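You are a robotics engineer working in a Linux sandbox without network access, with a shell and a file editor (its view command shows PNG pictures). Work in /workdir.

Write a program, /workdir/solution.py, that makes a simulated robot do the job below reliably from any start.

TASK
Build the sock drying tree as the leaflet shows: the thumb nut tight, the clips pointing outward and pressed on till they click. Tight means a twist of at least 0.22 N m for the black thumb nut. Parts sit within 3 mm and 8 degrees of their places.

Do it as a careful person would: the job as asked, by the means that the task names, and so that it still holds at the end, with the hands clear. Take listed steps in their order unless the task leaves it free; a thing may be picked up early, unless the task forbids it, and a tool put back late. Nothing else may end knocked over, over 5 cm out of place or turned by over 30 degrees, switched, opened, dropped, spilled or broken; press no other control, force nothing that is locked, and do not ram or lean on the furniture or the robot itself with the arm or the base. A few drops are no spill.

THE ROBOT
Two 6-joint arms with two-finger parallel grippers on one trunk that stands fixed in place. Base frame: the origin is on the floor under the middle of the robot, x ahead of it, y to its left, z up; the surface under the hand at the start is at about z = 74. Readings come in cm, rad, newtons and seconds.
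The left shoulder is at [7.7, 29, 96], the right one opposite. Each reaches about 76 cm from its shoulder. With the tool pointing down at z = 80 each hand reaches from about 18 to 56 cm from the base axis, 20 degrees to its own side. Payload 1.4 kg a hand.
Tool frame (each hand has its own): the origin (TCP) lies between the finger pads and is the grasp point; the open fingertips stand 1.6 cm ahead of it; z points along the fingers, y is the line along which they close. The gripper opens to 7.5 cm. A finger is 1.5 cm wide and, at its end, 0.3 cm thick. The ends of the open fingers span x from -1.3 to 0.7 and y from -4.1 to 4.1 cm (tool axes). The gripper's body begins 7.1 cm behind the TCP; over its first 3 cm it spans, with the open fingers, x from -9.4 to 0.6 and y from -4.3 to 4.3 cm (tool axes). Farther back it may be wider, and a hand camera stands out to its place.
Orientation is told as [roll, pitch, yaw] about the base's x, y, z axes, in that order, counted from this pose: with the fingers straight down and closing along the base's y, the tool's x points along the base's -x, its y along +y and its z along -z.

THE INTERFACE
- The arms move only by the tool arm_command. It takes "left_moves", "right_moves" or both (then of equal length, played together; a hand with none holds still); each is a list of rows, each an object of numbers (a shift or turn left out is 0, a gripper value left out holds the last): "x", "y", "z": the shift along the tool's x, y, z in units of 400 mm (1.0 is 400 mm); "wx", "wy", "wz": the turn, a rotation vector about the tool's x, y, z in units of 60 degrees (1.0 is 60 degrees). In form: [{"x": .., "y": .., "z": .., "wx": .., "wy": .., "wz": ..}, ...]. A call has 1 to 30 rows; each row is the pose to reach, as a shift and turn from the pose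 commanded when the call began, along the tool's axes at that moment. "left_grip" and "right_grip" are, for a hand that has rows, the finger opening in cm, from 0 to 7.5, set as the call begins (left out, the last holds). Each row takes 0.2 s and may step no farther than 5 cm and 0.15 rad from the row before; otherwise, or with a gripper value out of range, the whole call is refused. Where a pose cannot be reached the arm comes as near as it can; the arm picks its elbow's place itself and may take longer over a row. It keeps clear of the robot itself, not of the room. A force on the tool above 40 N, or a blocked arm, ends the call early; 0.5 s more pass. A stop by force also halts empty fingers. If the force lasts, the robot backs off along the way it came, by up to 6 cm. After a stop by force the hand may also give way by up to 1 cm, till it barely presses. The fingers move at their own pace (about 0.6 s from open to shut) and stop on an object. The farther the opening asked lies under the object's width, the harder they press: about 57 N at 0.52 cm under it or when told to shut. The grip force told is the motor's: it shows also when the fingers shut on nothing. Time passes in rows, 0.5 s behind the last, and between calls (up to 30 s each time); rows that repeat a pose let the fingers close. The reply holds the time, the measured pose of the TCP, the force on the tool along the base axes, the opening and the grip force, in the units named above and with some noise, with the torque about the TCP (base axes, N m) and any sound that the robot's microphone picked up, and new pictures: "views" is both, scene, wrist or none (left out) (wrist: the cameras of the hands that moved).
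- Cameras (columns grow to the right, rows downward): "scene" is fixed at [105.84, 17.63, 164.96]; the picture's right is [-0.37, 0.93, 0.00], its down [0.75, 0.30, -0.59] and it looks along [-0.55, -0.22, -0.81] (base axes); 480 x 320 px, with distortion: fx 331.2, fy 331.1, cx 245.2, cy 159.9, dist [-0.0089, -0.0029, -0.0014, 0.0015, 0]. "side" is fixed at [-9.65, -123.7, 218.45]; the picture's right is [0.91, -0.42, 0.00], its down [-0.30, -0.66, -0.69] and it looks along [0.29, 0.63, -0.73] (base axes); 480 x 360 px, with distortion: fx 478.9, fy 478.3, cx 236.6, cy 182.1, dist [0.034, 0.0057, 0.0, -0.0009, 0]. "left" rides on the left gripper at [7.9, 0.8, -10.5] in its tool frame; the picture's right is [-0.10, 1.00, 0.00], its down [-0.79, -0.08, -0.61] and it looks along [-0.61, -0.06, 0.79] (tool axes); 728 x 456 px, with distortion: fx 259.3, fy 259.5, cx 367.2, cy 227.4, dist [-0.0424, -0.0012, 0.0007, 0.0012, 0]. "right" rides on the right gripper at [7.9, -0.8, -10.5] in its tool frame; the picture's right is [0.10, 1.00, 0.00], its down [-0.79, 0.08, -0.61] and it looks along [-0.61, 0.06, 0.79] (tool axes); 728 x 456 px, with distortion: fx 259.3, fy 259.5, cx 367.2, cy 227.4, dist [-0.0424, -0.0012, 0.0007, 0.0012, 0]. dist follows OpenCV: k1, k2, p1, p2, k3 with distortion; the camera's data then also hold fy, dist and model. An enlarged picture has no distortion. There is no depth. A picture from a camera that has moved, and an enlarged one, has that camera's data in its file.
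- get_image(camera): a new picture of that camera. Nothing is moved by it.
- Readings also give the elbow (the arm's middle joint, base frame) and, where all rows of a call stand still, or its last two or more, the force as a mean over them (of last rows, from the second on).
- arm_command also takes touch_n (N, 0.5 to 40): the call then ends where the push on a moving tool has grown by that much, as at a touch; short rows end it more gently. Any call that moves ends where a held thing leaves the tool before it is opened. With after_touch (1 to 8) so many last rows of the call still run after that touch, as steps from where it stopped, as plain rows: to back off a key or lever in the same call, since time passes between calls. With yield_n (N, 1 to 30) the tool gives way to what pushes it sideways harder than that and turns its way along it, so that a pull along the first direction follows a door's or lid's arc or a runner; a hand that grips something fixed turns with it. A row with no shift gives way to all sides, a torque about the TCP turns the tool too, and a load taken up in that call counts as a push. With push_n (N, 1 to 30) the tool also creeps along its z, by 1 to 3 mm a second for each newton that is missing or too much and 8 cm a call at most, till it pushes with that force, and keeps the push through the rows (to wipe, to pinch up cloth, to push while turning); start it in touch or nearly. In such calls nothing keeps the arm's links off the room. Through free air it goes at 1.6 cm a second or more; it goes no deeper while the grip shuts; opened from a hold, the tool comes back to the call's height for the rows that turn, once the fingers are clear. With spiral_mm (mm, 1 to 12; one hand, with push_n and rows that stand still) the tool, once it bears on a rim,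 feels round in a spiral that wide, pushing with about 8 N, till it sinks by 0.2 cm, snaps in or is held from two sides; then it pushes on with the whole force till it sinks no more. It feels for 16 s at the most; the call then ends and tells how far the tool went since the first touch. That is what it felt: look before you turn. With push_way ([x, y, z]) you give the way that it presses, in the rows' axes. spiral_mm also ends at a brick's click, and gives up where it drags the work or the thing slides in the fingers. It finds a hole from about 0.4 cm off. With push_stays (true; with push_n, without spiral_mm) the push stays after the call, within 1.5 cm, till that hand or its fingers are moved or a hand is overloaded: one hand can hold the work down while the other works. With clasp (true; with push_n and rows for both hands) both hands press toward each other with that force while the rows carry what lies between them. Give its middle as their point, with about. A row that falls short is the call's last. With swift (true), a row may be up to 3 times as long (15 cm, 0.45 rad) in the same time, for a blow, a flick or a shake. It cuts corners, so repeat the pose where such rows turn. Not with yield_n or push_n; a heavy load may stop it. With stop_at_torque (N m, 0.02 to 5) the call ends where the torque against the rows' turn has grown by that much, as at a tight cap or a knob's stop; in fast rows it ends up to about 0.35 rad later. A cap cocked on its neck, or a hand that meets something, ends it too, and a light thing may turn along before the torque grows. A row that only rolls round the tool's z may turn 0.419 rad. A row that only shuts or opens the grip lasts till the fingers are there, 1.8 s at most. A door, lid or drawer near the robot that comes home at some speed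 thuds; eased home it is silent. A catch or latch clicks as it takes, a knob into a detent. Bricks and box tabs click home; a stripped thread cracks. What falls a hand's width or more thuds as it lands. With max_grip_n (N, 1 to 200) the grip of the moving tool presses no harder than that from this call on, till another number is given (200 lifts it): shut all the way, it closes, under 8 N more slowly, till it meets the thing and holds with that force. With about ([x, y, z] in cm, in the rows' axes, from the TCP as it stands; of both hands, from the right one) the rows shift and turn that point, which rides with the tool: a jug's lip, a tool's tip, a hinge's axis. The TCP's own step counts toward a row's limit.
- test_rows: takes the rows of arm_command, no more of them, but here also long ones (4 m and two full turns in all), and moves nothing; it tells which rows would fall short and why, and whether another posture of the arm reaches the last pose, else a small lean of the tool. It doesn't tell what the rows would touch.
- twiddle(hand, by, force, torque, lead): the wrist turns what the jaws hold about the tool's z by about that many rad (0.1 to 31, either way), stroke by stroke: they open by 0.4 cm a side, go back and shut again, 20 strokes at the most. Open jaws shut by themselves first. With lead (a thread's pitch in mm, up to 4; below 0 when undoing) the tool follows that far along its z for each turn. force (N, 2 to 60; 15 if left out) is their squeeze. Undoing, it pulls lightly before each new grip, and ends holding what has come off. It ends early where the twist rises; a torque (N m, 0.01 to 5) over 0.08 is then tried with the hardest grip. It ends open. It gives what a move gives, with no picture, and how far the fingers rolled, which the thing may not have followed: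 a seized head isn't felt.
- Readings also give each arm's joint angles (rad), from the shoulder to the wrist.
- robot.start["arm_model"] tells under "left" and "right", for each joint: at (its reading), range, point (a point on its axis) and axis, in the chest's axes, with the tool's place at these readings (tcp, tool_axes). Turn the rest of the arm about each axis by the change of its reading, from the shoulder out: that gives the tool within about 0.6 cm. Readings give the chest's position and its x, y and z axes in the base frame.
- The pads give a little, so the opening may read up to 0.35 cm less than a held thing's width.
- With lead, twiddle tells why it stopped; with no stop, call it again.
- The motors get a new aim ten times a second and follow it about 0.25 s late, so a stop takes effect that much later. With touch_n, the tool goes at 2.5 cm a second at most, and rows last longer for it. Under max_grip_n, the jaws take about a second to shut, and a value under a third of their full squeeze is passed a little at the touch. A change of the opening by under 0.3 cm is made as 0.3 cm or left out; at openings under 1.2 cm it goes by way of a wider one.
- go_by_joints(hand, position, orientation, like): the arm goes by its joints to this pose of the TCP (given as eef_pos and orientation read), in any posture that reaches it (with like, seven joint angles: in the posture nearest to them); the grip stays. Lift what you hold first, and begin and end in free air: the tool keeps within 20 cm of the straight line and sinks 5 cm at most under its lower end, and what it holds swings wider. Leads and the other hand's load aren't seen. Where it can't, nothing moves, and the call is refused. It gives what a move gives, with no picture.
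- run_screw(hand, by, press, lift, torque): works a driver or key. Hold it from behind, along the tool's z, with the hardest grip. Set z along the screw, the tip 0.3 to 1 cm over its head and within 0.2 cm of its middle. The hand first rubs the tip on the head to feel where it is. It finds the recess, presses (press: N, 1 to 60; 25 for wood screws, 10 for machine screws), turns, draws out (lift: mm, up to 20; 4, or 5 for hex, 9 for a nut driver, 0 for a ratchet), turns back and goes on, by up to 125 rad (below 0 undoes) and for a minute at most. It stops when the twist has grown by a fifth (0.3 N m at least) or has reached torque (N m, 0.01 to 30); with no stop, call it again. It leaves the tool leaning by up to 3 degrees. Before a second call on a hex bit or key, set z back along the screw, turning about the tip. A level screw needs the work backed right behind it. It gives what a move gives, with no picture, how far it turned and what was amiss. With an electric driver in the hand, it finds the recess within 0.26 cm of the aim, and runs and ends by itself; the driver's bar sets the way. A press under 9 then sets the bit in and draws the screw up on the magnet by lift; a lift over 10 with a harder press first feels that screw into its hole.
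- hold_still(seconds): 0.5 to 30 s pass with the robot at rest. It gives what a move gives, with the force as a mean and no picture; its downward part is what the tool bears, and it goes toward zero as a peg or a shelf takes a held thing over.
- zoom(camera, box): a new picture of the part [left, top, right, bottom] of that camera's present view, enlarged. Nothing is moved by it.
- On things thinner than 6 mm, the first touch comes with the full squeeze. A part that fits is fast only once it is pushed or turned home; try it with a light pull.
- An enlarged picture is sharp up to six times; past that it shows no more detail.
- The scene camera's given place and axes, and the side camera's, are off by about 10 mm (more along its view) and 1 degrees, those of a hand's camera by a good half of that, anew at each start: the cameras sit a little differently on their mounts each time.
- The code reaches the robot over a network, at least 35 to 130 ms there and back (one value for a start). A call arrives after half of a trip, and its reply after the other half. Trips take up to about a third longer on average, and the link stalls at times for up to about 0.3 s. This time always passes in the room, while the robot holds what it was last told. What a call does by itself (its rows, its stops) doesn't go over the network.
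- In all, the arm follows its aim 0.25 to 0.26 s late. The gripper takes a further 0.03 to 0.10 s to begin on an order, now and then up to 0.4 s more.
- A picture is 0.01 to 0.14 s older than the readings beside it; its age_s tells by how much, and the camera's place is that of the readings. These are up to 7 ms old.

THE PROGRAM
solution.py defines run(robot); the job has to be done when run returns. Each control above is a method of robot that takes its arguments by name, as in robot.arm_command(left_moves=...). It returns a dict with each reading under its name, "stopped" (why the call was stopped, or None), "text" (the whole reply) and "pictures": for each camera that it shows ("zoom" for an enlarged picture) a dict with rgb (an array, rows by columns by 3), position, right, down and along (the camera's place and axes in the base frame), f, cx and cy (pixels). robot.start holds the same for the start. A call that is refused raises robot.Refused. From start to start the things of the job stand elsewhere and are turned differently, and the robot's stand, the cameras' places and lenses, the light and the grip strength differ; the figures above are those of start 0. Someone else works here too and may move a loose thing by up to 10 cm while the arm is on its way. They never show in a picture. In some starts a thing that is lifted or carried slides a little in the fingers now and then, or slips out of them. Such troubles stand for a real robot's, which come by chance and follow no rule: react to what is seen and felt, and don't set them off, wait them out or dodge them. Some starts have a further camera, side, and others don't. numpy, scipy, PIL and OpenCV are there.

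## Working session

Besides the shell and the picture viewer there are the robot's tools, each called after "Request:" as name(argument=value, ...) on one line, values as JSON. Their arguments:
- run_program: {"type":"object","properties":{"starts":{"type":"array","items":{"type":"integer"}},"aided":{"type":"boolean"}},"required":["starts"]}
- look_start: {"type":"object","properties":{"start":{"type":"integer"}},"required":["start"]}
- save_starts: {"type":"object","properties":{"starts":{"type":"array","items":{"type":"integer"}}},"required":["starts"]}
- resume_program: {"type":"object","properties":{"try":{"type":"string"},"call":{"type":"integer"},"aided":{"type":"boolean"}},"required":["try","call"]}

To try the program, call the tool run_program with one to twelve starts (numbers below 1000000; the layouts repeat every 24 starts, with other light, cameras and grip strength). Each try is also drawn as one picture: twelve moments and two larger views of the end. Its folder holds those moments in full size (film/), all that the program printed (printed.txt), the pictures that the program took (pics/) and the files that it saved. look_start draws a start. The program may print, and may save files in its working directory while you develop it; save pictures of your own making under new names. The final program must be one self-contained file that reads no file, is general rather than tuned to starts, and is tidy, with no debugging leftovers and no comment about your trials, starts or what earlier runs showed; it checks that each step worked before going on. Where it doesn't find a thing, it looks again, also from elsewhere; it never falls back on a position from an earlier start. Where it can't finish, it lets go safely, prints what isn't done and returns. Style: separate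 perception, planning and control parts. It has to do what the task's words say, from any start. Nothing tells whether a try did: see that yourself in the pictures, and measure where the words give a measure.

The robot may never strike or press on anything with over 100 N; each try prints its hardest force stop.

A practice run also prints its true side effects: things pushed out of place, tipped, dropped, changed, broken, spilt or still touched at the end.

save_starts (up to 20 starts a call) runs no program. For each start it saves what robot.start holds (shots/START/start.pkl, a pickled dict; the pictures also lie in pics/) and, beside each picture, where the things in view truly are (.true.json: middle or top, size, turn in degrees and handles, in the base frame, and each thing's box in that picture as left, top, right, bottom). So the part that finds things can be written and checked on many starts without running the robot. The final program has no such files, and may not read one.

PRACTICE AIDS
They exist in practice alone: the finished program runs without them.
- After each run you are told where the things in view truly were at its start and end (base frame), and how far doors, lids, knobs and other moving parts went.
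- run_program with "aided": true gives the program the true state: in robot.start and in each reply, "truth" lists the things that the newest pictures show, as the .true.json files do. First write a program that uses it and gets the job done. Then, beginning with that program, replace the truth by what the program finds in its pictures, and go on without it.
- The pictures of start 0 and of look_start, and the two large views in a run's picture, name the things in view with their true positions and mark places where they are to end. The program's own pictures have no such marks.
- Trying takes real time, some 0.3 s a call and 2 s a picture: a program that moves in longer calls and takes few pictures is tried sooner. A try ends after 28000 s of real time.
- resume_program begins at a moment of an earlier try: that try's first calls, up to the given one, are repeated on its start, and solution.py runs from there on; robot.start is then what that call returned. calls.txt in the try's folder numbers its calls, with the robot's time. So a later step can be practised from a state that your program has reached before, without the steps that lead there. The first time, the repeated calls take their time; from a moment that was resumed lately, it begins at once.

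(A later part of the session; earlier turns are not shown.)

```bash
cd /workdir && cat src/a_geom.py src/b_shape.py src/c_parts.py src/d_robot.py
```

```text
"""Builds the sock drying tree: drip collar, hub, six arms, clamp collar, thumb nut, six clips.

Lengths are in cm, angles in rad, poses are 4 x 4 matrices in the base frame.
"""
import itertools
import math
from dataclasses import dataclass
from functools import cached_property, lru_cache, partial

import cv2
import numpy as np
from scipy.ndimage import binary_fill_holes, gaussian_filter1d
from scipy.sparse.csgraph import dijkstra
from scipy.spatial import ConvexHull
from scipy.spatial.transform import Rotation

# ======================================================================================
# Geometry
# ======================================================================================

DEG = math.pi / 180
UP = np.array([0.0, 0.0, 1.0])
TABLE = 74.0
FINGERS_DOWN = np.diag([-1.0, 1.0, -1.0, 1.0])


def pose(position=(0, 0, 0), turn=(0, 0, 0)):
    """A pose from a position and a rotation vector."""
    T = np.eye(4)
    T[:3, :3] = cv2.Rodrigues(np.array(turn, float))[0]
    T[:3, 3] = position
    return T


def upright(position, yaw=0.0):
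    return pose(position, (0, 0, yaw))


def tool_pose(position, yaw=0.0, pitch=0.0, roll=0.0):
    """The fingers point down, and with a positive pitch also along the heading `yaw`."""
    return upright(position, yaw) @ pose(turn=(roll, 0, 0)) @ pose(turn=(0, -pitch, 0)) @ FINGERS_DOWN


def inverse(T):
    out = np.eye(4)
    out[:3, :3] = T[:3, :3].T
    out[:3, 3] = -T[:3, :3].T @ T[:3, 3]
    return out


def apply(T, points):
    return np.asarray(points, float) @ T[:3, :3].T + T[:3, 3]


def shifted(T, shift):
    out = T.copy()
    out[..., :3, 3] += shift
    return out


def turn_of(T):
    return Rotation.from_matrix(T[:3, :3]).as_rotvec()


def between(A, B):
    """Shift and turn, along the parent's axes, that lead from pose A to pose B."""
    return np.r_[B[:3, 3] - A[:3, 3], turn_of(B[:3, :3] @ A[:3, :3].T)]


def nudged(T, step):
    """The pose after a shift and a turn about its own origin, along the parent's axes."""
    out = pose(T[:3, 3] + step[:3], step[3:])
    out[:3, :3] = out[:3, :3] @ T[:3, :3]
    return out


def turned_about(T, point, turn):
    """The pose after a turn, along the parent's axes, about a point given in its own frame."""
    out = nudged(T, np.r_[0, 0, 0, turn])
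    return shifted(out, apply(T, point) - apply(out, point))


def spread_of(T, shifts, turns):
    """Covariance of a pose whose standard deviations are given along the axes of T."""
    axes = np.kron(np.eye(2), T[:3, :3])
    return axes @ np.diag(np.r_[shifts, turns] ** 2) @ axes.T


def yaw_of(T):
    return math.atan2(T[1, 0] - T[0, 1], T[0, 0] + T[1, 1])


def tilt_of(T):
    return math.acos(min(1.0, max(-1.0, T[2, 2])))


def wrap(angle, period=2 * math.pi):
    return (angle + period / 2) % period - period / 2


def heading(angle):
    return np.array([math.cos(angle), math.sin(angle), 0.0])


def norm(v):
    return float(np.linalg.norm(v))


def apart(a, b):
    """Level distance of two points."""
    return math.hypot(a[0] - b[0], a[1] - b[1])


class Shape:
    """The edges that a camera sees of a thing, and the solids that hide what is behind them."""

    def __init__(self, colour, spacing, coloured_up_to=math.inf, roughness=0.04):
        self.colour, self.spacing, self.coloured_up_to, self.roughness = colour, spacing, coloured_up_to, roughness
        self.points, self.tangents = np.zeros((0, 3)), np.zeros((0, 3))
        self.flanks = np.zeros((0, 4))      # x, y, z, radius: where round faces show an outline
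        self.cylinders = []                 # x, y, radius, bottom, top
        self.hulls = []                     # face equations of convex solids
        self.corners = []                   # corner points of every solid

    def _add(self, points, tangents):
        self.points = np.vstack([self.points, points])
        self.tangents = np.vstack([self.tangents, tangents])

    def _shares(self, length, least=1):
        count = max(least, round(length / self.spacing))
        return (np.arange(count) + 0.5) / count

    def line(self, a, b):
        span = np.subtract(b, a)
        shares = self._shares(norm(span))
        self._add(np.array(a) + shares[:, None] * span, np.tile(span / norm(span), (len(shares), 1)))

    def path(self, corners, closed=False):
        for k in range(0 if closed else 1, len(corners)):
            self.line(corners[k - 1], corners[k])

    def ring(self, radius, z, at=(0, 0), gap=0.0):
        """A level circle, left open by `gap` to both sides of the x axis."""
        angle = gap + 2 * (math.pi - gap) * self._shares(2 * (math.pi - gap) * radius, 10)
        c, s, zero = np.cos(angle), np.sin(angle), np.zeros_like(angle)
        self._add(np.c_[at[0] + radius * c, at[1] + radius * s, z + zero], np.c_[-s, c, zero])

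    def cylinder(self, radius, z0, z1, at=(0, 0)):
        self.cylinders.append((*at, radius, z0, z1))
        self.corners.append(np.array([radius * heading(k * 10 * DEG) + (*at, z) for k in range(36) for z in (z0, z1)]))

    def rod(self, radius, z0, z1, at=(0, 0)):
        """A cylinder whose flanks count as edges."""
        self.flanks = np.vstack([self.flanks, [(*at, z0 + s * (z1 - z0), radius) for s in self._shares(z1 - z0)]])
        self.cylinder(radius, z0, z1, at)

    def hull(self, corners):
        self.hulls.append(np.unique(ConvexHull(corners).equations.round(6), axis=0))
        self.corners.append(np.array(corners, float))

    def prism(self, outline, z0, z1):
        self.hull([(x, y, z) for x, y, *_ in outline for z in (z0, z1)])

    @cached_property
    def bounds(self):
        """Middle and radius of a ball round the shape."""
        corners = np.vstack(self.corners)
        middle = (corners.min(0) + corners.max(0)) / 2
        return middle, np.linalg.norm(corners - middle, axis=1).max()

    def edges(self, eye):
        """Points and tangents of all edges and outlines for a camera at `eye`."""
        x, y, z, radius = self.flanks.T
        towards = np.arctan2(eye[1] - y, eye[0] - x)
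        spread = np.arccos(np.minimum(radius / (np.hypot(eye[0] - x, eye[1] - y) + 1e-9), 1))
        outlines = [np.c_[x + radius * np.cos(a), y + radius * np.sin(a), z] for a in (towards + spread, towards - spread)]
        return np.vstack([self.points, *outlines]), np.vstack([self.tangents, np.tile(UP, (2 * len(x), 1))])

    def hides(self, eye, targets, grow):
        """Which of the targets lie in or behind the solids, these grown by a margin."""
        rays = targets - eye
        rays = np.where(np.abs(rays) < 1e-9, 1e-9, rays)
        hidden = np.zeros(len(rays), bool)
        for x, y, radius, z0, z1 in self.cylinders:
            offset = eye[:2] - (x, y)
            a, b = (rays[:, :2] ** 2).sum(1), rays[:, :2] @ offset
            square = b * b - a * (offset @ offset - (radius + grow) ** 2)
            root = np.sqrt(np.maximum(square, 0))
            t0, t1 = (z0 - grow - eye[2]) / rays[:, 2], (z1 + grow - eye[2]) / rays[:, 2]
            enter = np.maximum((-b - root) / a, np.minimum(t0, t1))
            leave = np.minimum((-b + root) / a, np.maximum(t0, t1))
            hidden |= (square > 0) & (enter < leave) & (leave > 0) & (enter < 1)
        for faces in self.hulls:
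            rate = rays @ faces[:, :3].T
            t = -(faces[:, :3] @ eye + faces[:, 3] - grow) / np.where(rate == 0, 1e-12, rate)
            enter, leave = np.where(rate < 0, t, -np.inf).max(1), np.where(rate >= 0, t, np.inf).min(1)
            hidden |= (enter < leave) & (leave > 0) & (enter < 1)
        return hidden


def hexagon(across_flats, z):
    return [across_flats / math.sqrt(3) * heading((30 + 60 * k) * DEG) + z * UP for k in range(6)]


def block(place, z0, z1, radius=0.0, half_length=0.0, half_width=0.0):
    """An obstacle: a rectangle with rounded corners, drawn out along the z axis of its place."""
    return np.r_[inverse(place @ pose((0, 0, (z0 + z1) / 2)))[:3].ravel(), half_length, half_width, radius, (z1 - z0) / 2]


def distances(points, blocks):
    """Signed distance of each point from each block."""
    blocks = np.asarray(blocks, np.float32)
    points = np.concatenate([points, np.ones_like(points[..., :1])], -1).astype(np.float32)
    x, y, z = (np.abs(points @ blocks[:, k:k + 4].T) for k in (0, 4, 8))
    x, y, z = x - blocks[:, 12], y - blocks[:, 13], z - blocks[:, 15]
    flat = np.sqrt(np.maximum(x, 0) ** 2 + np.maximum(y, 0) ** 2) + np.minimum(np.maximum(x, y), 0) - blocks[:, 14]
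    return np.sqrt(np.maximum(flat, 0) ** 2 + np.maximum(z, 0) ** 2) + np.minimum(np.maximum(flat, z), 0)


# ======================================================================================
# The parts of the kit. Each has its origin at the foot of its bore, with z up.
# ======================================================================================

BASE_TOP, POST_TOP, HEX_TOP, STUD_TOP = 1.8, 12.0, 16.0, 18.2       # on the stand
DISC_TOP, PIN_RADIUS, PIN_TOP, SLEEVE_TOP = 0.6, 1.9, 1.89, 4.2     # on the hub
ARM_HEIGHT, PEG_AT, LEDGE_TOP, PEG_TOP = 1.4, 8.51, 0.436, 1.378    # on an arm
CLAMP_FOOT, CLAMP_TOP = DISC_TOP + ARM_HEIGHT, 2.4                  # on the hub, on itself
LEAFLET_WIDTH, LEAFLET_HEIGHT, LEAFLET_LEAN = 42.0, 32.0, 27 * DEG


def stand_shape():
    shape = Shape("grey", 0.3, coloured_up_to=BASE_TOP - 0.01)
    shape.ring(7.9, 0.08)
    shape.ring(7.87, 1.735)
    shape.rod(8.0, 0.3, 1.55)
    shape.cylinder(7.87, 0.08, 1.735)
    shape.spacing = 0.2
    shape.rod(0.785, BASE_TOP, POST_TOP)
    shape.ring(0.785, BASE_TOP + 0.03)
    shape.ring(0.785, POST_TOP)
    shape.cylinder(0.55, POST_TOP, HEX_TOP)
    shape.rod(0.29, HEX_TOP + 0.1, STUD_TOP - 0.15)
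    shape.ring(0.18, STUD_TOP)
    return shape


def drip_shape():
    shape = Shape("white", 0.3)
    section = ((6.15, 1.22), (5.885, 1.22), (5.88, 0.0), (5.59, 0.42))
    for radius, z in section:
        shape.ring(radius, z)
    for k in range(20):
        shape.hull([r * heading(a * 18 * DEG) + z * UP for a in (k, k + 1) for r, z in section])
    shape.cylinder(5.88, 0, 0.42)
    shape.spacing = 0.2
    shape.rod(1.49, 0.42, 3.0)
    for radius, z in ((1.49, 3.0), (0.835, 3.0), (1.49, 0.42)):
        shape.ring(radius, z)
    return shape


def hub_shape():
    shape = Shape("yellow", 0.3)
    shape.ring(6.6, 0.49)
    shape.ring(6.6, 0.05)
    shape.rod(6.6, 0.05, 0.49)
    shape.cylinder(6.3, 0, DISC_TOP)
    shape.rod(1.0, DISC_TOP, SLEEVE_TOP - 0.11)
    shape.ring(1.0, SLEEVE_TOP - 0.11)
    shape.path(hexagon(1.05, SLEEVE_TOP), closed=True)
    wedge = ((2.785, -0.805, 0), (3.607, -1.293, 0), (3.607, 1.293, 0), (2.785, 0.805, 0))
    for k in range(6):
        outline = apply(upright((0, 0, 0), (30 + 60 * k) * DEG), wedge)
        shape.path(outline + 1.56 * UP, closed=True)
        shape.path(outline + DISC_TOP * UP, closed=True)
        shape.prism(outline, DISC_TOP, 1.56)
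        pin = PIN_RADIUS * heading(60 * k * DEG)[:2]
        shape.ring(0.2, PIN_TOP, pin)
        shape.cylinder(0.2, DISC_TOP, PIN_TOP, pin)
    return shape


def arm_shape():
    shape = Shape("green", 0.12)
    half, end = 0.58, 9.29
    top = ((0.5, 1.35), (3.0, 1.357), (4.4, 1.331), (5.8, 1.202), (7.58, 1.047))
    shape.ring(0.71, 1.343, gap=0.95)
    shape.ring(0.71, 0, gap=0.95)
    shape.ring(0.338, 1.31)
    shape.rod(0.71, 0, 1.31)
    step = (top[-1], (top[-1][0], LEDGE_TOP), (end, LEDGE_TOP), (end, 0))
    for y in (half, -half):
        shape.path([(x, y, z) for x, z in top + step[1:] + ((0.5, 0),)])
    for x, z in step:
        shape.line((x, half, z), (x, -half, z))
    for near, far in zip(top, top[1:]):
        shape.hull([(x, y, share * z) for y in (half, -half) for x, z in (near, far) for share in (0, 1)])
    shape.prism([(x, y) for x in (7.5, end) for y in (half, -half)], 0, LEDGE_TOP)
    shape.rod(0.25, LEDGE_TOP, PEG_TOP - 0.08, (PEG_AT, 0))
    shape.ring(0.168, PEG_TOP, (PEG_AT, 0))
    return shape


def clamp_shape():
    shape = Shape("blue", 0.15)
    shape.rod(2.8, 0, 0.39)
    shape.rod(1.5, 0.39, 2.4)
    for radius, z in ((2.8, 0), (2.8, 0.39), (1.5, 0.39), (1.5, 2.4), (1.047, 2.4)):
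        shape.ring(radius, z)
    return shape


def nut_shape():
    shape = Shape("dark", 0.1, roughness=0.1)
    shape.ring(1.536, 2.285)
    shape.ring(1.52, 0.05)
    shape.rod(1.6, 0.25, 2.0)
    shape.cylinder(1.52, 0.05, 2.285)
    return shape


def clip_shape():
    shape = Shape("orange", 0.08)
    top = 1.157
    shape.ring(0.665, 1.14, gap=0.9)
    shape.ring(0.665, 0, gap=0.9)
    shape.ring(0.294, 1.11)
    shape.rod(0.665, 0, 1.11)
    side = [(0.45, 0.594), (3.64, 0.70), (5.03, 0.30)]
    outline = side + [(x, -y) for x, y in reversed(side)]
    for z in (0, top):
        shape.path([(x, y, z) for x, y in outline])
    for x, y in outline[1:-1]:
        shape.line((x, y, 0), (x, y, top))
    shape.prism(outline, 0, top - 0.01)
    shape.path([(2.2, 0.1, top), (0.674, 0.1, top), (0.674, -0.1, top), (2.2, -0.1, top)])
    for sign in (1, -1):
        shape.path([(2.89, sign * 0.1, top), (3.125, sign * 0.335, top), (3.4, sign * 0.06, top)])
    return shape


@dataclass(eq=False)
class Kind:
    name: str
    shape: Shape
    count: int
    period: float           # the turn after which it looks the same; 0 for a round part
    length: float           # seen from above
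    middle: tuple           # of its coloured body
    solids: tuple           # for keeping clear: x from, x to, radius, top

    def blocks(self, place):
        return [block(place @ pose(((x0 + x1) / 2, 0, 0)), 0, top, radius, (x1 - x0) / 2) for x0, x1, radius, top in self.solids]

    @cached_property
    def probes(self):
        """A few points, spread evenly over its edges."""
        points = self.shape.points
        chosen, gap = [0], np.linalg.norm(points - points[0], axis=1)
        while gap.max() > 0.7 and len(chosen) < 60:
            chosen.append(gap.argmax())
            gap = np.minimum(gap, np.linalg.norm(points - points[chosen[-1]], axis=1))
        return points[chosen]


STAND = Kind("stand", stand_shape(), 1, 0, 16.0, (0, 0, 1.2),
             ((0, 0, 8, BASE_TOP), (0, 0, 0.8, POST_TOP), (0, 0, 0.58, HEX_TOP), (0, 0, 0.3, STUD_TOP)))
DRIP = Kind("drip collar", drip_shape(), 1, 0, 12.3, (0, 0, 0.7), ((0, 0, 6.15, 1.22), (0, 0, 1.5, 3.0)))
HUB = Kind("hub", hub_shape(), 1, 60 * DEG, 13.2, (0, 0, 0.4),
           ((0, 0, 6.6, DISC_TOP), (0, 0, 3.85, 1.56), (0, 0, 2.2, PIN_TOP), (0, 0, 1.0, SLEEVE_TOP)))
ARM = Kind("arm", arm_shape(), 6, 360 * DEG, 10.0, (4.1, 0, 0.7), ((0, 8.7, 0.65, ARM_HEIGHT),))
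CLAMP = Kind("clamp collar", clamp_shape(), 1, 0, 5.6, (0, 0, 0.6), ((0, 0, 2.8, 0.4), (0, 0, 1.5, 2.4)))
NUT = Kind("thumb nut", nut_shape(), 1, 0, 3.2, (0, 0, 1.15), ((0, 0, 1.6, 2.3),))
CLIP = Kind("clip", clip_shape(), 6, 360 * DEG, 5.7, (2.1, 0, 0.6), ((0, 4.4, 0.68, 1.2),))
KINDS = (STAND, DRIP, HUB, ARM, CLAMP, NUT, CLIP)


def turned_places(height, count):
    return [upright(height * UP, 2 * math.pi * k / count) for k in range(count)]


# For each part: what it goes on, its possible places there, and the heights above such a place at which its bore meets something
MOUNTS = {
    DRIP: (STAND, turned_places(BASE_TOP, 24), [top - BASE_TOP for top in (STUD_TOP, HEX_TOP, POST_TOP)]),
    HUB: (STAND, turned_places(POST_TOP, 6), [STUD_TOP - POST_TOP, HEX_TOP - POST_TOP]),
    ARM: (HUB, [place @ pose((PIN_RADIUS, 0, 0)) for place in turned_places(DISC_TOP, 6)], [PIN_TOP - DISC_TOP]),
    CLAMP: (HUB, turned_places(CLAMP_FOOT, 24), [STUD_TOP - POST_TOP - CLAMP_FOOT, SLEEVE_TOP - CLAMP_FOOT]),
    NUT: (CLAMP, turned_places(CLAMP_TOP, 24), [STUD_TOP - POST_TOP - CLAMP_FOOT - CLAMP_TOP]),
    CLIP: (ARM, [pose((PEG_AT, 0, LEDGE_TOP))], [PEG_TOP - LEDGE_TOP]),
}


def leaflet_blocks(foot):
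    """The board and its easel, from the middle of its lower edge, with x pointing behind it."""
    board = foot @ pose(turn=(0, LEAFLET_LEAN, 0)) @ pose((5, 0, 0))
    return [block(board, 0, LEAFLET_HEIGHT + 1, 0, 5.3, LEAFLET_WIDTH / 2 + 1),
            block(foot @ pose((11, 0, 0)), 0, 8, 0, 7, LEAFLET_WIDTH / 2 + 1)]


# ======================================================================================
# The robot's build: kinematics, and the hand's shape for seeing and for keeping clear
# ======================================================================================

SIDES = {"left": 1, "right": -1}
SHOULDER = np.array([6.0, 30.0, 96.0])
SHOULDER_OFFSET, UPPER_ARM, FOREARM, WRIST, ELBOW_BEND = 2.0, 26.4, 25.22, 7.39, 0.2402
TOOL_OFFSET = np.array([4.4, 0.0, 16.63])
JOINT_LOW = np.array([-2.58, -1.536, 0.42, -1.536, -1.536, -2.059])
JOINT_HIGH = np.array([2.58, 2.059, 3.054, 1.536, 1.536, 2.059])
JOINT_AXES = ((2, 1), (1, 1), (1, 1), (1, 1), (0, -1), (2, 1))      # axis of the link's frame, sense
STIFFNESS = np.array([80.0, 75.0, 80.0, 14.0, 10.0, 10.0])          # N m a rad
FRICTION_LAG = np.array([3, 8, 6.5, 3.5, 4.5, 5.5]) * 1e-3          # how far a moving joint trails its aim
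LINK_WEIGHTS = ((1, (0, 0, 13), 15.0), (2, (0, 0, 12.6), 10.0), (4, (0, 0, 0), 8.5), (6, (-4.4, 0, -9), 7.0))
SHOULDER_BEAM = block(pose((5.3, 0, 0)), 83, 89, 0, 12, 42)
TRUNK = block(pose((0, 0, 0)), 0, 160, 7)

OPEN, FINGER_FRONT, FINGER_TIP, PAD = 7.5, 0.62, 1.62, 1.1
FINGER_SECTIONS = ((FINGER_TIP, -0.55, 0.3), (0.38, -1.67, 0.505), (-1.06, -2.55, 0.754), (-4.96, -5.75, 2.38),
                   (-7.1, -9.4, 2.8))                               # z, x of the back, thickness


def shoulder(side):
    return SHOULDER * (1, side, 1)


def link_frames(q, side):
    """Frames of the six joints and of the tool, for one posture or an array of them."""
    q = np.asarray(q, float) + (0, 0, -ELBOW_BEND, ELBOW_BEND, 0, 0)
    origins = (shoulder(side), (SHOULDER_OFFSET, 0, 0), UPPER_ARM * UP, FOREARM * UP, WRIST * UP, (0, 0, 0))
    frames, frame = [], np.eye(4)
    for k, (axis, sense) in enumerate(JOINT_AXES):
        step = np.broadcast_to(pose(origins[k]), q.shape[:-1] + (4, 4)).copy()
        i, j, angle = (axis + 1) % 3, (axis + 2) % 3, sense * q[..., k]
        step[..., i, i] = step[..., j, j] = np.cos(angle)
        step[..., j, i], step[..., i, j] = np.sin(angle), -np.sin(angle)
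        frame = frame @ step
        frames.append(frame)
    return frames + [frame @ pose(TOOL_OFFSET)]


def forward(q, side):
    return link_frames(q, side)[-1]


def posture(tool, side):
    """Joint angles for one tool pose or an array of them; NaN where the arm is too short."""
    x, z = tool[..., :3, 0], tool[..., :3, 2]
    wrist = tool[..., :3, 3] - tool[..., :3, :3] @ TOOL_OFFSET - shoulder(side)
    swing = np.arctan2(wrist[..., 1], wrist[..., 0])
    out = np.stack([np.cos(swing), np.sin(swing), 0 * swing], -1)
    pitch = np.arctan2((z * out).sum(-1), z[..., 2]) % (2 * math.pi)
    ahead = (wrist * out).sum(-1) - SHOULDER_OFFSET - WRIST * np.sin(pitch)
    above = wrist[..., 2] - WRIST * np.cos(pitch)
    cosine = (ahead ** 2 + above ** 2 - UPPER_ARM ** 2 - FOREARM ** 2) / (2 * UPPER_ARM * FOREARM)
    bend = np.arccos(np.where(np.abs(cosine) < 1, cosine, np.nan))
    lean = np.arctan2(ahead, above) - np.arctan2(FOREARM * np.sin(bend), UPPER_ARM + FOREARM * np.cos(bend))
    sideways = np.arcsin(np.clip((z * np.cross(UP, out)).sum(-1), -1, 1))
    x_unrolled = out * np.cos(pitch)[..., None] - UP * np.sin(pitch)[..., None]
    roll = np.arctan2((x * np.cross(z, x_unrolled)).sum(-1), (x * x_unrolled).sum(-1))
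    return np.stack([swing, lean, bend + ELBOW_BEND, pitch - lean - bend - ELBOW_BEND, sideways, roll], -1)


def jacobian(q, side, point):
    """How a point that rides with the tool shifts and turns with each joint."""
    frames = link_frames(q, side)
    axes = np.array([sense * frame[:3, axis] for frame, (axis, sense) in zip(frames, JOINT_AXES)])
    levers = point - np.array([frame[:3, 3] for frame in frames[:6]])
    return np.vstack([np.cross(axes, levers).T, axes.T])


def weight_torques(q, side):
    frames, torques = link_frames(q, side), np.zeros(6)
    for link, centre, weight in LINK_WEIGHTS:
        torques -= weight / 100 * jacobian(q, side, apply(frames[link], centre))[2] * (np.arange(6) <= link)
    return torques


@lru_cache(maxsize=32)
def hand_shape(opening):
    shape = Shape("dark", 0.12)
    for sign in (1, -1):
        slices = [[(x, sign * (opening / 2 + y), z) for x in (FINGER_FRONT, back) for y in (thickness, 0)]
                  for z, back, thickness in FINGER_SECTIONS]
        for low, high in zip(slices, slices[1:]):
            shape.hull(low + high)
        shape.path([corners[0] for corners in slices[:4]])
        shape.path([corners[3] for corners in slices[:3]])
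        shape.line(*[(FINGER_FRONT, sign * (opening / 2 + y), FINGER_TIP) for y in (0.02, 0.22)])
    shape.prism([(x, y) for x in (-9.4, 0.7) for y in (-6.5, 6.5)], -18, -5.7)
    return shape


@lru_cache(maxsize=32)
def hand_balls(opening, side):
    """Centres and radii of balls that cover the hand and its camera, in the tool frame."""
    balls = []
    z, back, thickness = np.array(FINGER_SECTIONS[::-1]).T
    for level in (FINGER_TIP, 0.7, -0.5, -1.8, -3.1, -4.4, -5.7):
        rear, outer = np.interp(level, z, back), np.interp(level, z, thickness)
        for x in np.linspace(rear, FINGER_FRONT, 2 + int(-rear / 1.5)):
            balls += [(x, sign * (opening / 2 + outer), level, 0.0) for sign in (1, -1)]
    wide = max(3.2, opening / 2 + 1.3)
    balls += [(x, y, -8.4, 1.8) for x in (-0.6, -3.1, -5.6, -8.1) for y in np.linspace(-wide, wide, 4)]
    balls += [(-4.4, 0, -11.5, 3.8), (-4.4, 0, -16.6, 5.0), (-4.4, 0, -21, 9.5)]
    balls += [(x, 0.5 * side, -12.2, 1.5) for x in (0.5, 2.8, 5.1)] + [(8.5, 0.8 * side, -11.3, 2.4)]
    return np.array(balls)
```

```bash
cd /workdir && cat src/e_vision.py
```

```text
# ======================================================================================
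# Perception: pictures, colours, and the fit of a shape's edges to a picture
# ======================================================================================

TABLE_TINT = np.array([0.6, 0.48, 0.375], np.float32)
COLOURS = {     # hue, saturation and brightness, once the table has been given its tint
    "table": ((12, 38), (0.22, 0.58), (0.2, 9)),
    "yellow": ((36, 65), (0.55, 1), (0.15, 9)),
    "green": ((100, 190), (0.18, 1), (0.1, 9)),
    "blue": ((200, 260), (0.42, 1), (0.08, 9)),
    "orange": ((0, 32), (0.62, 1), (0.2, 9)),
    "white": ((0, 360), (0, 0.2), (0.42, 9)),
    "grey": ((0, 360), (0, 0.25), (0.08, 0.55)),
    "dark": ((0, 360), (0, 1), (0, 0.2)),
}


def camera_pose(picture):
    axes = np.c_[picture["right"], picture["down"], picture["along"]]
    return pose(picture["position"], Rotation.from_matrix(axes).as_rotvec())


class Lens:
    """A camera's place and the way that it maps points to pixels."""

    def __init__(self, picture, place):
        self.place, self.eye = place, place[:3, 3]
        self.size = np.array(picture["rgb"].shape[1::-1])
        self.focal = np.array([picture["f"], picture.get("fy", picture["f"])], float)
        self.centre = np.array([picture["cx"], picture["cy"]], float)
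        self.bend = np.array(picture.get("dist", np.zeros(5)), float)

    def local(self, points):
        return (np.asarray(points) - self.eye) @ self.place[:3, :3]

    def pixels(self, points):
        local = self.local(points)
        flat = np.clip(local[..., :2] / np.maximum(local[..., 2:], 0.3), -1.9, 1.9)
        x, y, r2 = flat[..., 0], flat[..., 1], (flat ** 2).sum(-1)
        k1, k2, p1, p2, _ = self.bend
        scale = 1 + k1 * np.minimum(r2, 3.2) + k2 * np.minimum(r2, 3.2) ** 2
        bent = [x * scale + 2 * p1 * x * y + p2 * (r2 + 2 * x * x), y * scale + p1 * (r2 + 2 * y * y) + 2 * p2 * x * y]
        return np.stack(bent, -1) * self.focal + self.centre

    def shows(self, pixels, border=4):
        return ((pixels > border) & (pixels < self.size - 1 - border)).all(-1)

    def on_level(self, pixels, z):
        """Where the rays through these pixels meet a level plane."""
        flat = cv2.undistortPoints(((pixels - self.centre) / self.focal).reshape(-1, 1, 2), np.eye(3), self.bend)[:, 0]
        rays = np.c_[flat, np.ones(len(flat))] @ self.place[:3, :3].T
        return self.eye + rays * ((z - self.eye[2]) / np.minimum(rays[:, 2:], -1e-3))

    def silhouette(self, shape, place):
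        image = np.zeros(self.size[::-1], np.uint8)
        for corners in shape.corners:
            cv2.fillConvexPoly(image, cv2.convexHull(self.pixels(apply(place, corners)).round().astype(np.int32)), 1)
        return image

    def unhidden(self, points, blockers):
        """Which points are not behind one of the blockers, each a shape with its place."""
        seen = np.ones(len(points), bool)
        rays = points - self.eye
        lengths = np.linalg.norm(rays, axis=1)
        for shape, place in blockers:
            middle, radius = apply(place, shape.bounds[0]) - self.eye, shape.bounds[1] + 0.2
            share = np.clip(rays @ middle / lengths ** 2, 0, 1)
            near = seen & (np.linalg.norm(share[:, None] * rays - middle, axis=1) < radius)
            if near.any():
                back = inverse(place)
                seen[near] = ~shape.hides(apply(back, self.eye), apply(back, points[near]), 0.05)
        return seen


class View(Lens):
    def __init__(self, picture, place, gain):
        super().__init__(picture, place)
        self.gain = gain  # dev
        self.rgb = picture["rgb"].astype(np.float32) / 255 * gain
        self.hsv = cv2.cvtColor(cv2.GaussianBlur(self.rgb, (0, 0), 0.8), cv2.COLOR_RGB2HSV)

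    def mask(self, colour):
        low, high = np.array(COLOURS[colour], np.float32).T
        found = cv2.inRange(self.hsv, low, high + 1e-3) > 0
        if colour == "dark":
            found |= self.mask("grey") & (self.hsv[..., 2] < 0.4)
        return found


def colour_gain(pictures):
    """Factors for red, green and blue that give the table, in the upper part of the pictures, its tint."""
    pixels = np.vstack([picture["rgb"][:190:4, 120:-120:4].reshape(-1, 3) for picture in pictures]).astype(np.float32) / 255
    hue, saturation, value = cv2.cvtColor(pixels[None], cv2.COLOR_RGB2HSV)[0].T
    brown = (hue > 5) & (hue < 42) & (saturation > 0.15) & (saturation < 0.62) & (value > 0.15)
    return TABLE_TINT / np.median(pixels[brown] if brown.any() else pixels, 0)


def looked_up(image, pixels):
    columns, rows = np.clip(pixels.round().astype(int), 0, np.array(image.shape[1::-1]) - 1).T
    return image[rows, columns]


@dataclass
class Edges:
    """The visible edge points of a shape at a place."""
    points: np.ndarray      # in the shape's frame
    pixels: np.ndarray
    normals: np.ndarray     # across the edge in the picture; on the outline they point outward
    outline: np.ndarray


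def visible_edges(view, shape, place, blockers):
    eye = apply(inverse(place), view.eye)
    points, tangents = shape.edges(eye)
    world = apply(place, points)
    pixels = view.pixels(world)
    along = view.pixels(apply(place, points + 0.01 * tangents)) - pixels
    lengths = np.linalg.norm(along, axis=1)
    keep = view.shows(pixels) & (lengths > 0.003 * view.focal[0] / np.maximum(view.local(world)[:, 2], 1))
    keep &= ~shape.hides(eye, points, -0.012)
    keep[keep] = view.unhidden(world[keep], blockers)
    points, pixels, normals = points[keep], pixels[keep], along[keep, ::-1] * (-1, 1) / lengths[keep, None]
    body = view.silhouette(shape, place).astype(int)
    side = looked_up(body, pixels - 4 * normals) - looked_up(body, pixels + 4 * normals)
    return Edges(points, pixels, normals * np.where(side < 0, -1, 1)[:, None], (side != 0) & (points[:, 2] < shape.coloured_up_to))


def edge_offsets(image, pixels, normals, reach):
    """Along each normal, the offset and strength of the best edge within reach. In a mask it must fall outward."""
    steps = np.arange(-reach - 3, reach + 3.1, 0.5)
    profiles = 0
    for aside in (-1.5, 0, 1.5):
        grid = (pixels + aside * normals[:, ::-1] * (1, -1))[:, None] + steps[:, None] * normals[:, None]
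        profiles += cv2.remap(image, grid.astype(np.float32), None, cv2.INTER_LINEAR, borderMode=cv2.BORDER_REPLICATE) / 3
    if image.ndim == 2:
        strength = -gaussian_filter1d(profiles, 3, axis=1, order=1) * 12
    else:
        strength = np.linalg.norm(gaussian_filter1d(profiles, 1.6, axis=1, order=1), axis=2) * 45
    peak = (strength >= np.roll(strength, 1, 1)) & (strength > np.roll(strength, -1, 1)) & (np.abs(steps) <= reach)
    score = peak * strength * np.exp(-0.85 * (steps / reach) ** 2)
    rows, best = np.arange(len(pixels)), score.argmax(1).clip(1, len(steps) - 2)
    before, at, after = (strength[rows, best + k] for k in (-1, 0, 1))
    offsets = steps[best] + 0.25 * (before - after) / np.minimum(before - 2 * at + after, -1e-6)
    found = (score[rows, best] > 0) & (at > 0.25)
    return np.where(found, offsets, 0), np.where(found, np.minimum(at, 1), 0)


@dataclass
class Fit:
    place: np.ndarray
    information: np.ndarray     # what the picture alone tells about a shift and turn from that place
    pull: np.ndarray            # and the way in which it pulls
    seen: float = 0.0           # length of the visible edges
    outline: float = 0.0        # share of the outline that lies on an edge of the picture
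    detail: float = 0.0         # the same for all edges
    colour: float = 0.0         # share of the outline with the right colour inside

    @property
    def good(self):
        return self.seen > 2.5 and self.outline > 0.55 and self.colour > 0.6

    @property
    def merit(self):
        return self.outline + self.detail + self.colour


class Fitter:
    """Finds the place of a shape in a view, from a guess with its covariance."""

    MODEL_ERROR, PIXEL_ERROR, INDEPENDENT_POINTS = 0.015, 0.4, 20
    COARSE = ((True, 24), (True, 12), (True, 6))        # stages: by the colour's mask or not, reach in pixels
    FINE = ((False, 4), (False, 3), (False, 2.5))

    def __init__(self, view, shape, blockers):
        self.view, self.shape, self.blockers = view, shape, blockers
        self.mask = cv2.morphologyEx(view.mask(shape.colour).astype(np.float32), cv2.MORPH_CLOSE, np.ones((5, 5)))

    def fit(self, guess, spread, starts=()):
        """The best fit, begun at the guess or else at each of the starts."""
        spread = spread + np.diag([1e-6] * 3 + [1e-9] * 3)
        fits = [self._refine(self._slide(start, spread), start, spread, self.COARSE + self.FINE) for start in (starts or [guess])]
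        fits.append(self._refine(guess, guess, spread, ((False, 8),) + self.FINE))
        return max(fits, key=lambda fit: fit.merit)

    def _scale(self, place):
        """Pixels a cm."""
        return self.view.focal[0] / max(3.0, self.view.local(apply(place, self.shape.bounds[0]))[2])

    def _slide(self, place, spread):
        """Shifts the shape across the picture to where it best covers its colour."""
        view, scale = self.view, self._scale(place)
        across = view.place[:3, :2]
        doubt = 3 * scale * math.sqrt(np.linalg.eigvalsh(across.T @ spread[:3, :3] @ across).max())
        if doubt < 10:
            return place
        window = int(min(doubt, 240) / 3)
        body, field = view.silhouette(self.shape, place)[::3, ::3], (2 * self.mask - 1)[::3, ::3]
        for shape, at in self.blockers:
            if shape.colour in ("dark", self.shape.colour):
                field = field * (1 - view.silhouette(shape, at)[::3, ::3])
        template = 2.0 * body.astype(np.float32) - cv2.dilate(body, np.ones((9, 9)))
        scores = cv2.matchTemplate(np.pad(field, window), template, cv2.TM_CCORR)
        offsets = np.stack(np.meshgrid(*[np.arange(-window, window + 1)] * 2), -1)
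        scores = scores - 0.05 * body.sum() * (offsets ** 2).sum(-1) / window ** 2
        return shifted(place, across @ offsets.reshape(-1, 2)[scores.argmax()] * 3 / scale)

    def _refine(self, place, guess, spread, stages):
        prior = np.linalg.inv(spread)
        fit = Fit(place, np.zeros((6, 6)), np.zeros(6))
        for coarse, reach in stages:
            edges = visible_edges(self.view, self.shape, fit.place, self.blockers)
            use = edges.outline if coarse else np.ones(len(edges.points), bool)
            if use.sum() < 8:
                continue
            offsets, weights = edge_offsets(self.mask if coarse else self.view.rgb, edges.pixels[use], edges.normals[use], reach)
            found = edges.pixels[use] + offsets[:, None] * edges.normals[use]
            for _ in range(3):
                fit = self._step(fit.place, edges.points[use], found, edges.normals[use], weights, reach, guess, prior)
        return self._rate(fit)

    def _step(self, place, points, found, normals, weights, reach, guess, prior):
        view, scale = self.view, self._scale(place)
        world = apply(place, points)
        local = view.local(world)
        misses = ((found - view.pixels(world)) * normals).sum(1)
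        slopes = np.c_[normals, -(normals * local[:, :2]).sum(1) / local[:, 2]] * view.focal[0] / local[:, 2:]
        slopes = slopes @ view.place[:3, :3].T
        rows = np.c_[slopes, np.cross(world - place[:3, 3], slopes)]
        weights = weights / (1 + (misses / max(0.7, reach / 4)) ** 2)
        weights *= min(1, self.INDEPENDENT_POINTS / (weights.sum() + 1e-9))
        weights /= self.PIXEL_ERROR ** 2 + (self.MODEL_ERROR * scale) ** 2
        information, pull = rows.T @ (weights[:, None] * rows), rows.T @ (weights * misses)
        step = np.linalg.solve(information + prior, pull - prior @ between(guess, place))
        return Fit(nudged(place, step), information, pull - information @ step)

    def _rate(self, fit):
        edges = visible_edges(self.view, self.shape, fit.place, self.blockers)
        if edges.outline.sum() >= 8:
            tolerance = max(1.3, self.shape.roughness * self._scale(fit.place))
            offsets, weights = edge_offsets(self.view.rgb, edges.pixels, edges.normals, tolerance + 1)
            on_edge = (weights > 0) & (np.abs(offsets) < tolerance)
            fit.seen = len(on_edge) * self.shape.spacing
            fit.outline, fit.detail = on_edge[edges.outline].mean(), on_edge.mean()
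            fit.colour = looked_up(self.mask, edges.pixels - 5 * edges.normals)[edges.outline].mean()
        return fit


def candidates(view, hand_mask):
    """Kinds and rough places of the patches of a part's colour and size that lie on the table."""
    table, found = view.mask("table"), []
    barred = cv2.dilate(hand_mask, np.ones((11, 11))) > 0
    barred[:2] = barred[-2:] = barred[:, :2] = barred[:, -2:] = True
    for kind in KINDS:
        mask = (view.mask(kind.shape.colour) & (hand_mask == 0)).astype(np.uint8)
        mask = cv2.morphologyEx(mask, cv2.MORPH_CLOSE, np.ones((3, 3)))
        if kind in (STAND, DRIP, NUT):
            mask = cv2.morphologyEx(mask, cv2.MORPH_OPEN, np.ones((5, 5)))
        count, labels, stats, _ = cv2.connectedComponentsWithStats(mask)
        for label in np.nonzero(stats[1:, 4] >= 20)[0] + 1:
            patch = labels == label
            around = (cv2.dilate(patch.astype(np.uint8), np.ones((11, 11))) > 0) & ~cv2.dilate(mask, np.ones((5, 5))).astype(bool)
            if barred[patch].any() or table[around].mean() < 0.45:
                continue
            spots = view.on_level(np.argwhere(patch)[:, ::-1].astype(float), TABLE + kind.middle[2])
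            centre, (a, b), angle = cv2.minAreaRect(spots[:, :2].astype(np.float32))
            if 0.6 * kind.length < max(a, b) < 1.35 * kind.length + 2.5 and (kind.period > 3 or min(a, b) > 0.55 * kind.length):
                place = upright((*centre, TABLE), (angle + 90 * (b > a)) * DEG if kind.period > 3 else 0.0)
                found.append((kind, place @ pose((-kind.middle[0], 0, 0))))
    return found


def hex_scores(view, stand, yaws, blockers):
    """How well the corners of the stand's hexagon, at each of the yaws, lie on edges of the picture."""
    axis = apply(stand, np.linspace(POST_TOP + 0.5, HEX_TOP - 0.4, 30)[:, None] * UP)
    axis = axis[view.shows(view.pixels(axis)) & view.unhidden(axis, blockers)]
    if len(axis) < 12:
        return np.zeros(len(yaws))
    towards = math.atan2(*(view.eye - axis[0])[1::-1])
    away, aside = apart(view.eye, axis[0]), np.arange(-0.9, 0.9, 0.005)
    grid = view.pixels(axis[:, None] + aside[:, None] * heading(towards + math.pi / 2)).astype(np.float32)
    profile = cv2.remap(view.rgb, grid, None, cv2.INTER_LINEAR, borderMode=cv2.BORDER_REPLICATE)
    strength = np.linalg.norm(np.median(gaussian_filter1d(profile, 3, axis=1, order=1), axis=0), axis=1) ** 0.5
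    strength = strength / strength.mean() - 1
    shifts, scores, radius = np.arange(-0.1, 0.1, 0.005), [], 1 / math.sqrt(3)
    for yaw in yaws:
        corners = wrap(yaw + np.arange(30, 360, 60) * DEG - towards)
        corners = corners[np.abs(corners) < 120 * DEG - math.asin(0.5 / away)]
        across = radius * np.sin(corners) * away / (away - radius * np.cos(corners))
        scores.append(np.interp(shifts[:, None] + across, aside, strength).sum(1).max())
    return np.array(scores)


class TableMap:
    """Where the table's top is, and where the leaflet stands on it, from views of it."""

    CELL, ORIGIN, SIZE = 0.5, np.array([10.0, -80.0]), (180, 320)

    def __init__(self, views):
        cells = np.stack(np.meshgrid(*map(np.arange, self.SIZE), indexing="ij"), -1)
        points = np.concatenate([self.ORIGIN + cells * self.CELL, np.full((*self.SIZE, 1), TABLE)], -1).reshape(-1, 3)
        table, white = np.zeros((2, len(points)), bool)
        for view, hand_mask in views:
            pixels = view.pixels(points)
            seen = view.shows(pixels) & (looked_up(hand_mask, pixels) == 0)
            table |= seen & looked_up(view.mask("table"), pixels)
            white |= seen & looked_up(view.mask("white"), pixels)
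        table = cv2.morphologyEx(table.reshape(self.SIZE).astype(np.uint8), cv2.MORPH_OPEN, np.ones((5, 5)))
        self.leaflet = self._find_leaflet(table, white.reshape(self.SIZE) & (table == 0))
        _, labels, stats, _ = cv2.connectedComponentsWithStats(table)
        top = binary_fill_holes(labels == 1 + stats[1:, 4].argmax()) if len(stats) > 1 else table
        self.inland = cv2.distanceTransform(np.pad(top, 1).astype(np.uint8), cv2.DIST_L2, 5)[1:-1, 1:-1] * self.CELL

    def _find_leaflet(self, table, white):
        """The straight edge, as wide as the leaflet, with table before it and white behind it."""
        reach = int(LEAFLET_WIDTH / 2 / self.CELL) + 8
        x, y = np.mgrid[-reach:reach + 1, -reach:reach + 1] * self.CELL
        best, foot = 0.55, None
        for yaw in np.arange(-60, 61, 2) * DEG:
            behind, along = x * math.cos(yaw) + y * math.sin(yaw), np.abs(y * math.cos(yaw) - x * math.sin(yaw))
            strips = [((np.abs(behind - middle) < 1) & (along < LEAFLET_WIDTH / 2)).astype(np.float32) for middle in (-1, 1)]
            shares = [cv2.filter2D(image.astype(np.float32), -1, strip / strip.sum(), borderType=cv2.BORDER_CONSTANT)
                      for image, strip in zip((table, white), strips)]
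            score = shares[0] * shares[1]
            if score.max() > best:
                best = score.max()
                foot = upright((*(self.ORIGIN + np.array(np.unravel_index(score.argmax(), self.SIZE)) * self.CELL), TABLE), yaw)
        return foot

    def from_edge(self, points):
        """How far these points lie from the edge of the table's top."""
        return looked_up(self.inland.T, (np.asarray(points)[..., :2] - self.ORIGIN) / self.CELL)
```

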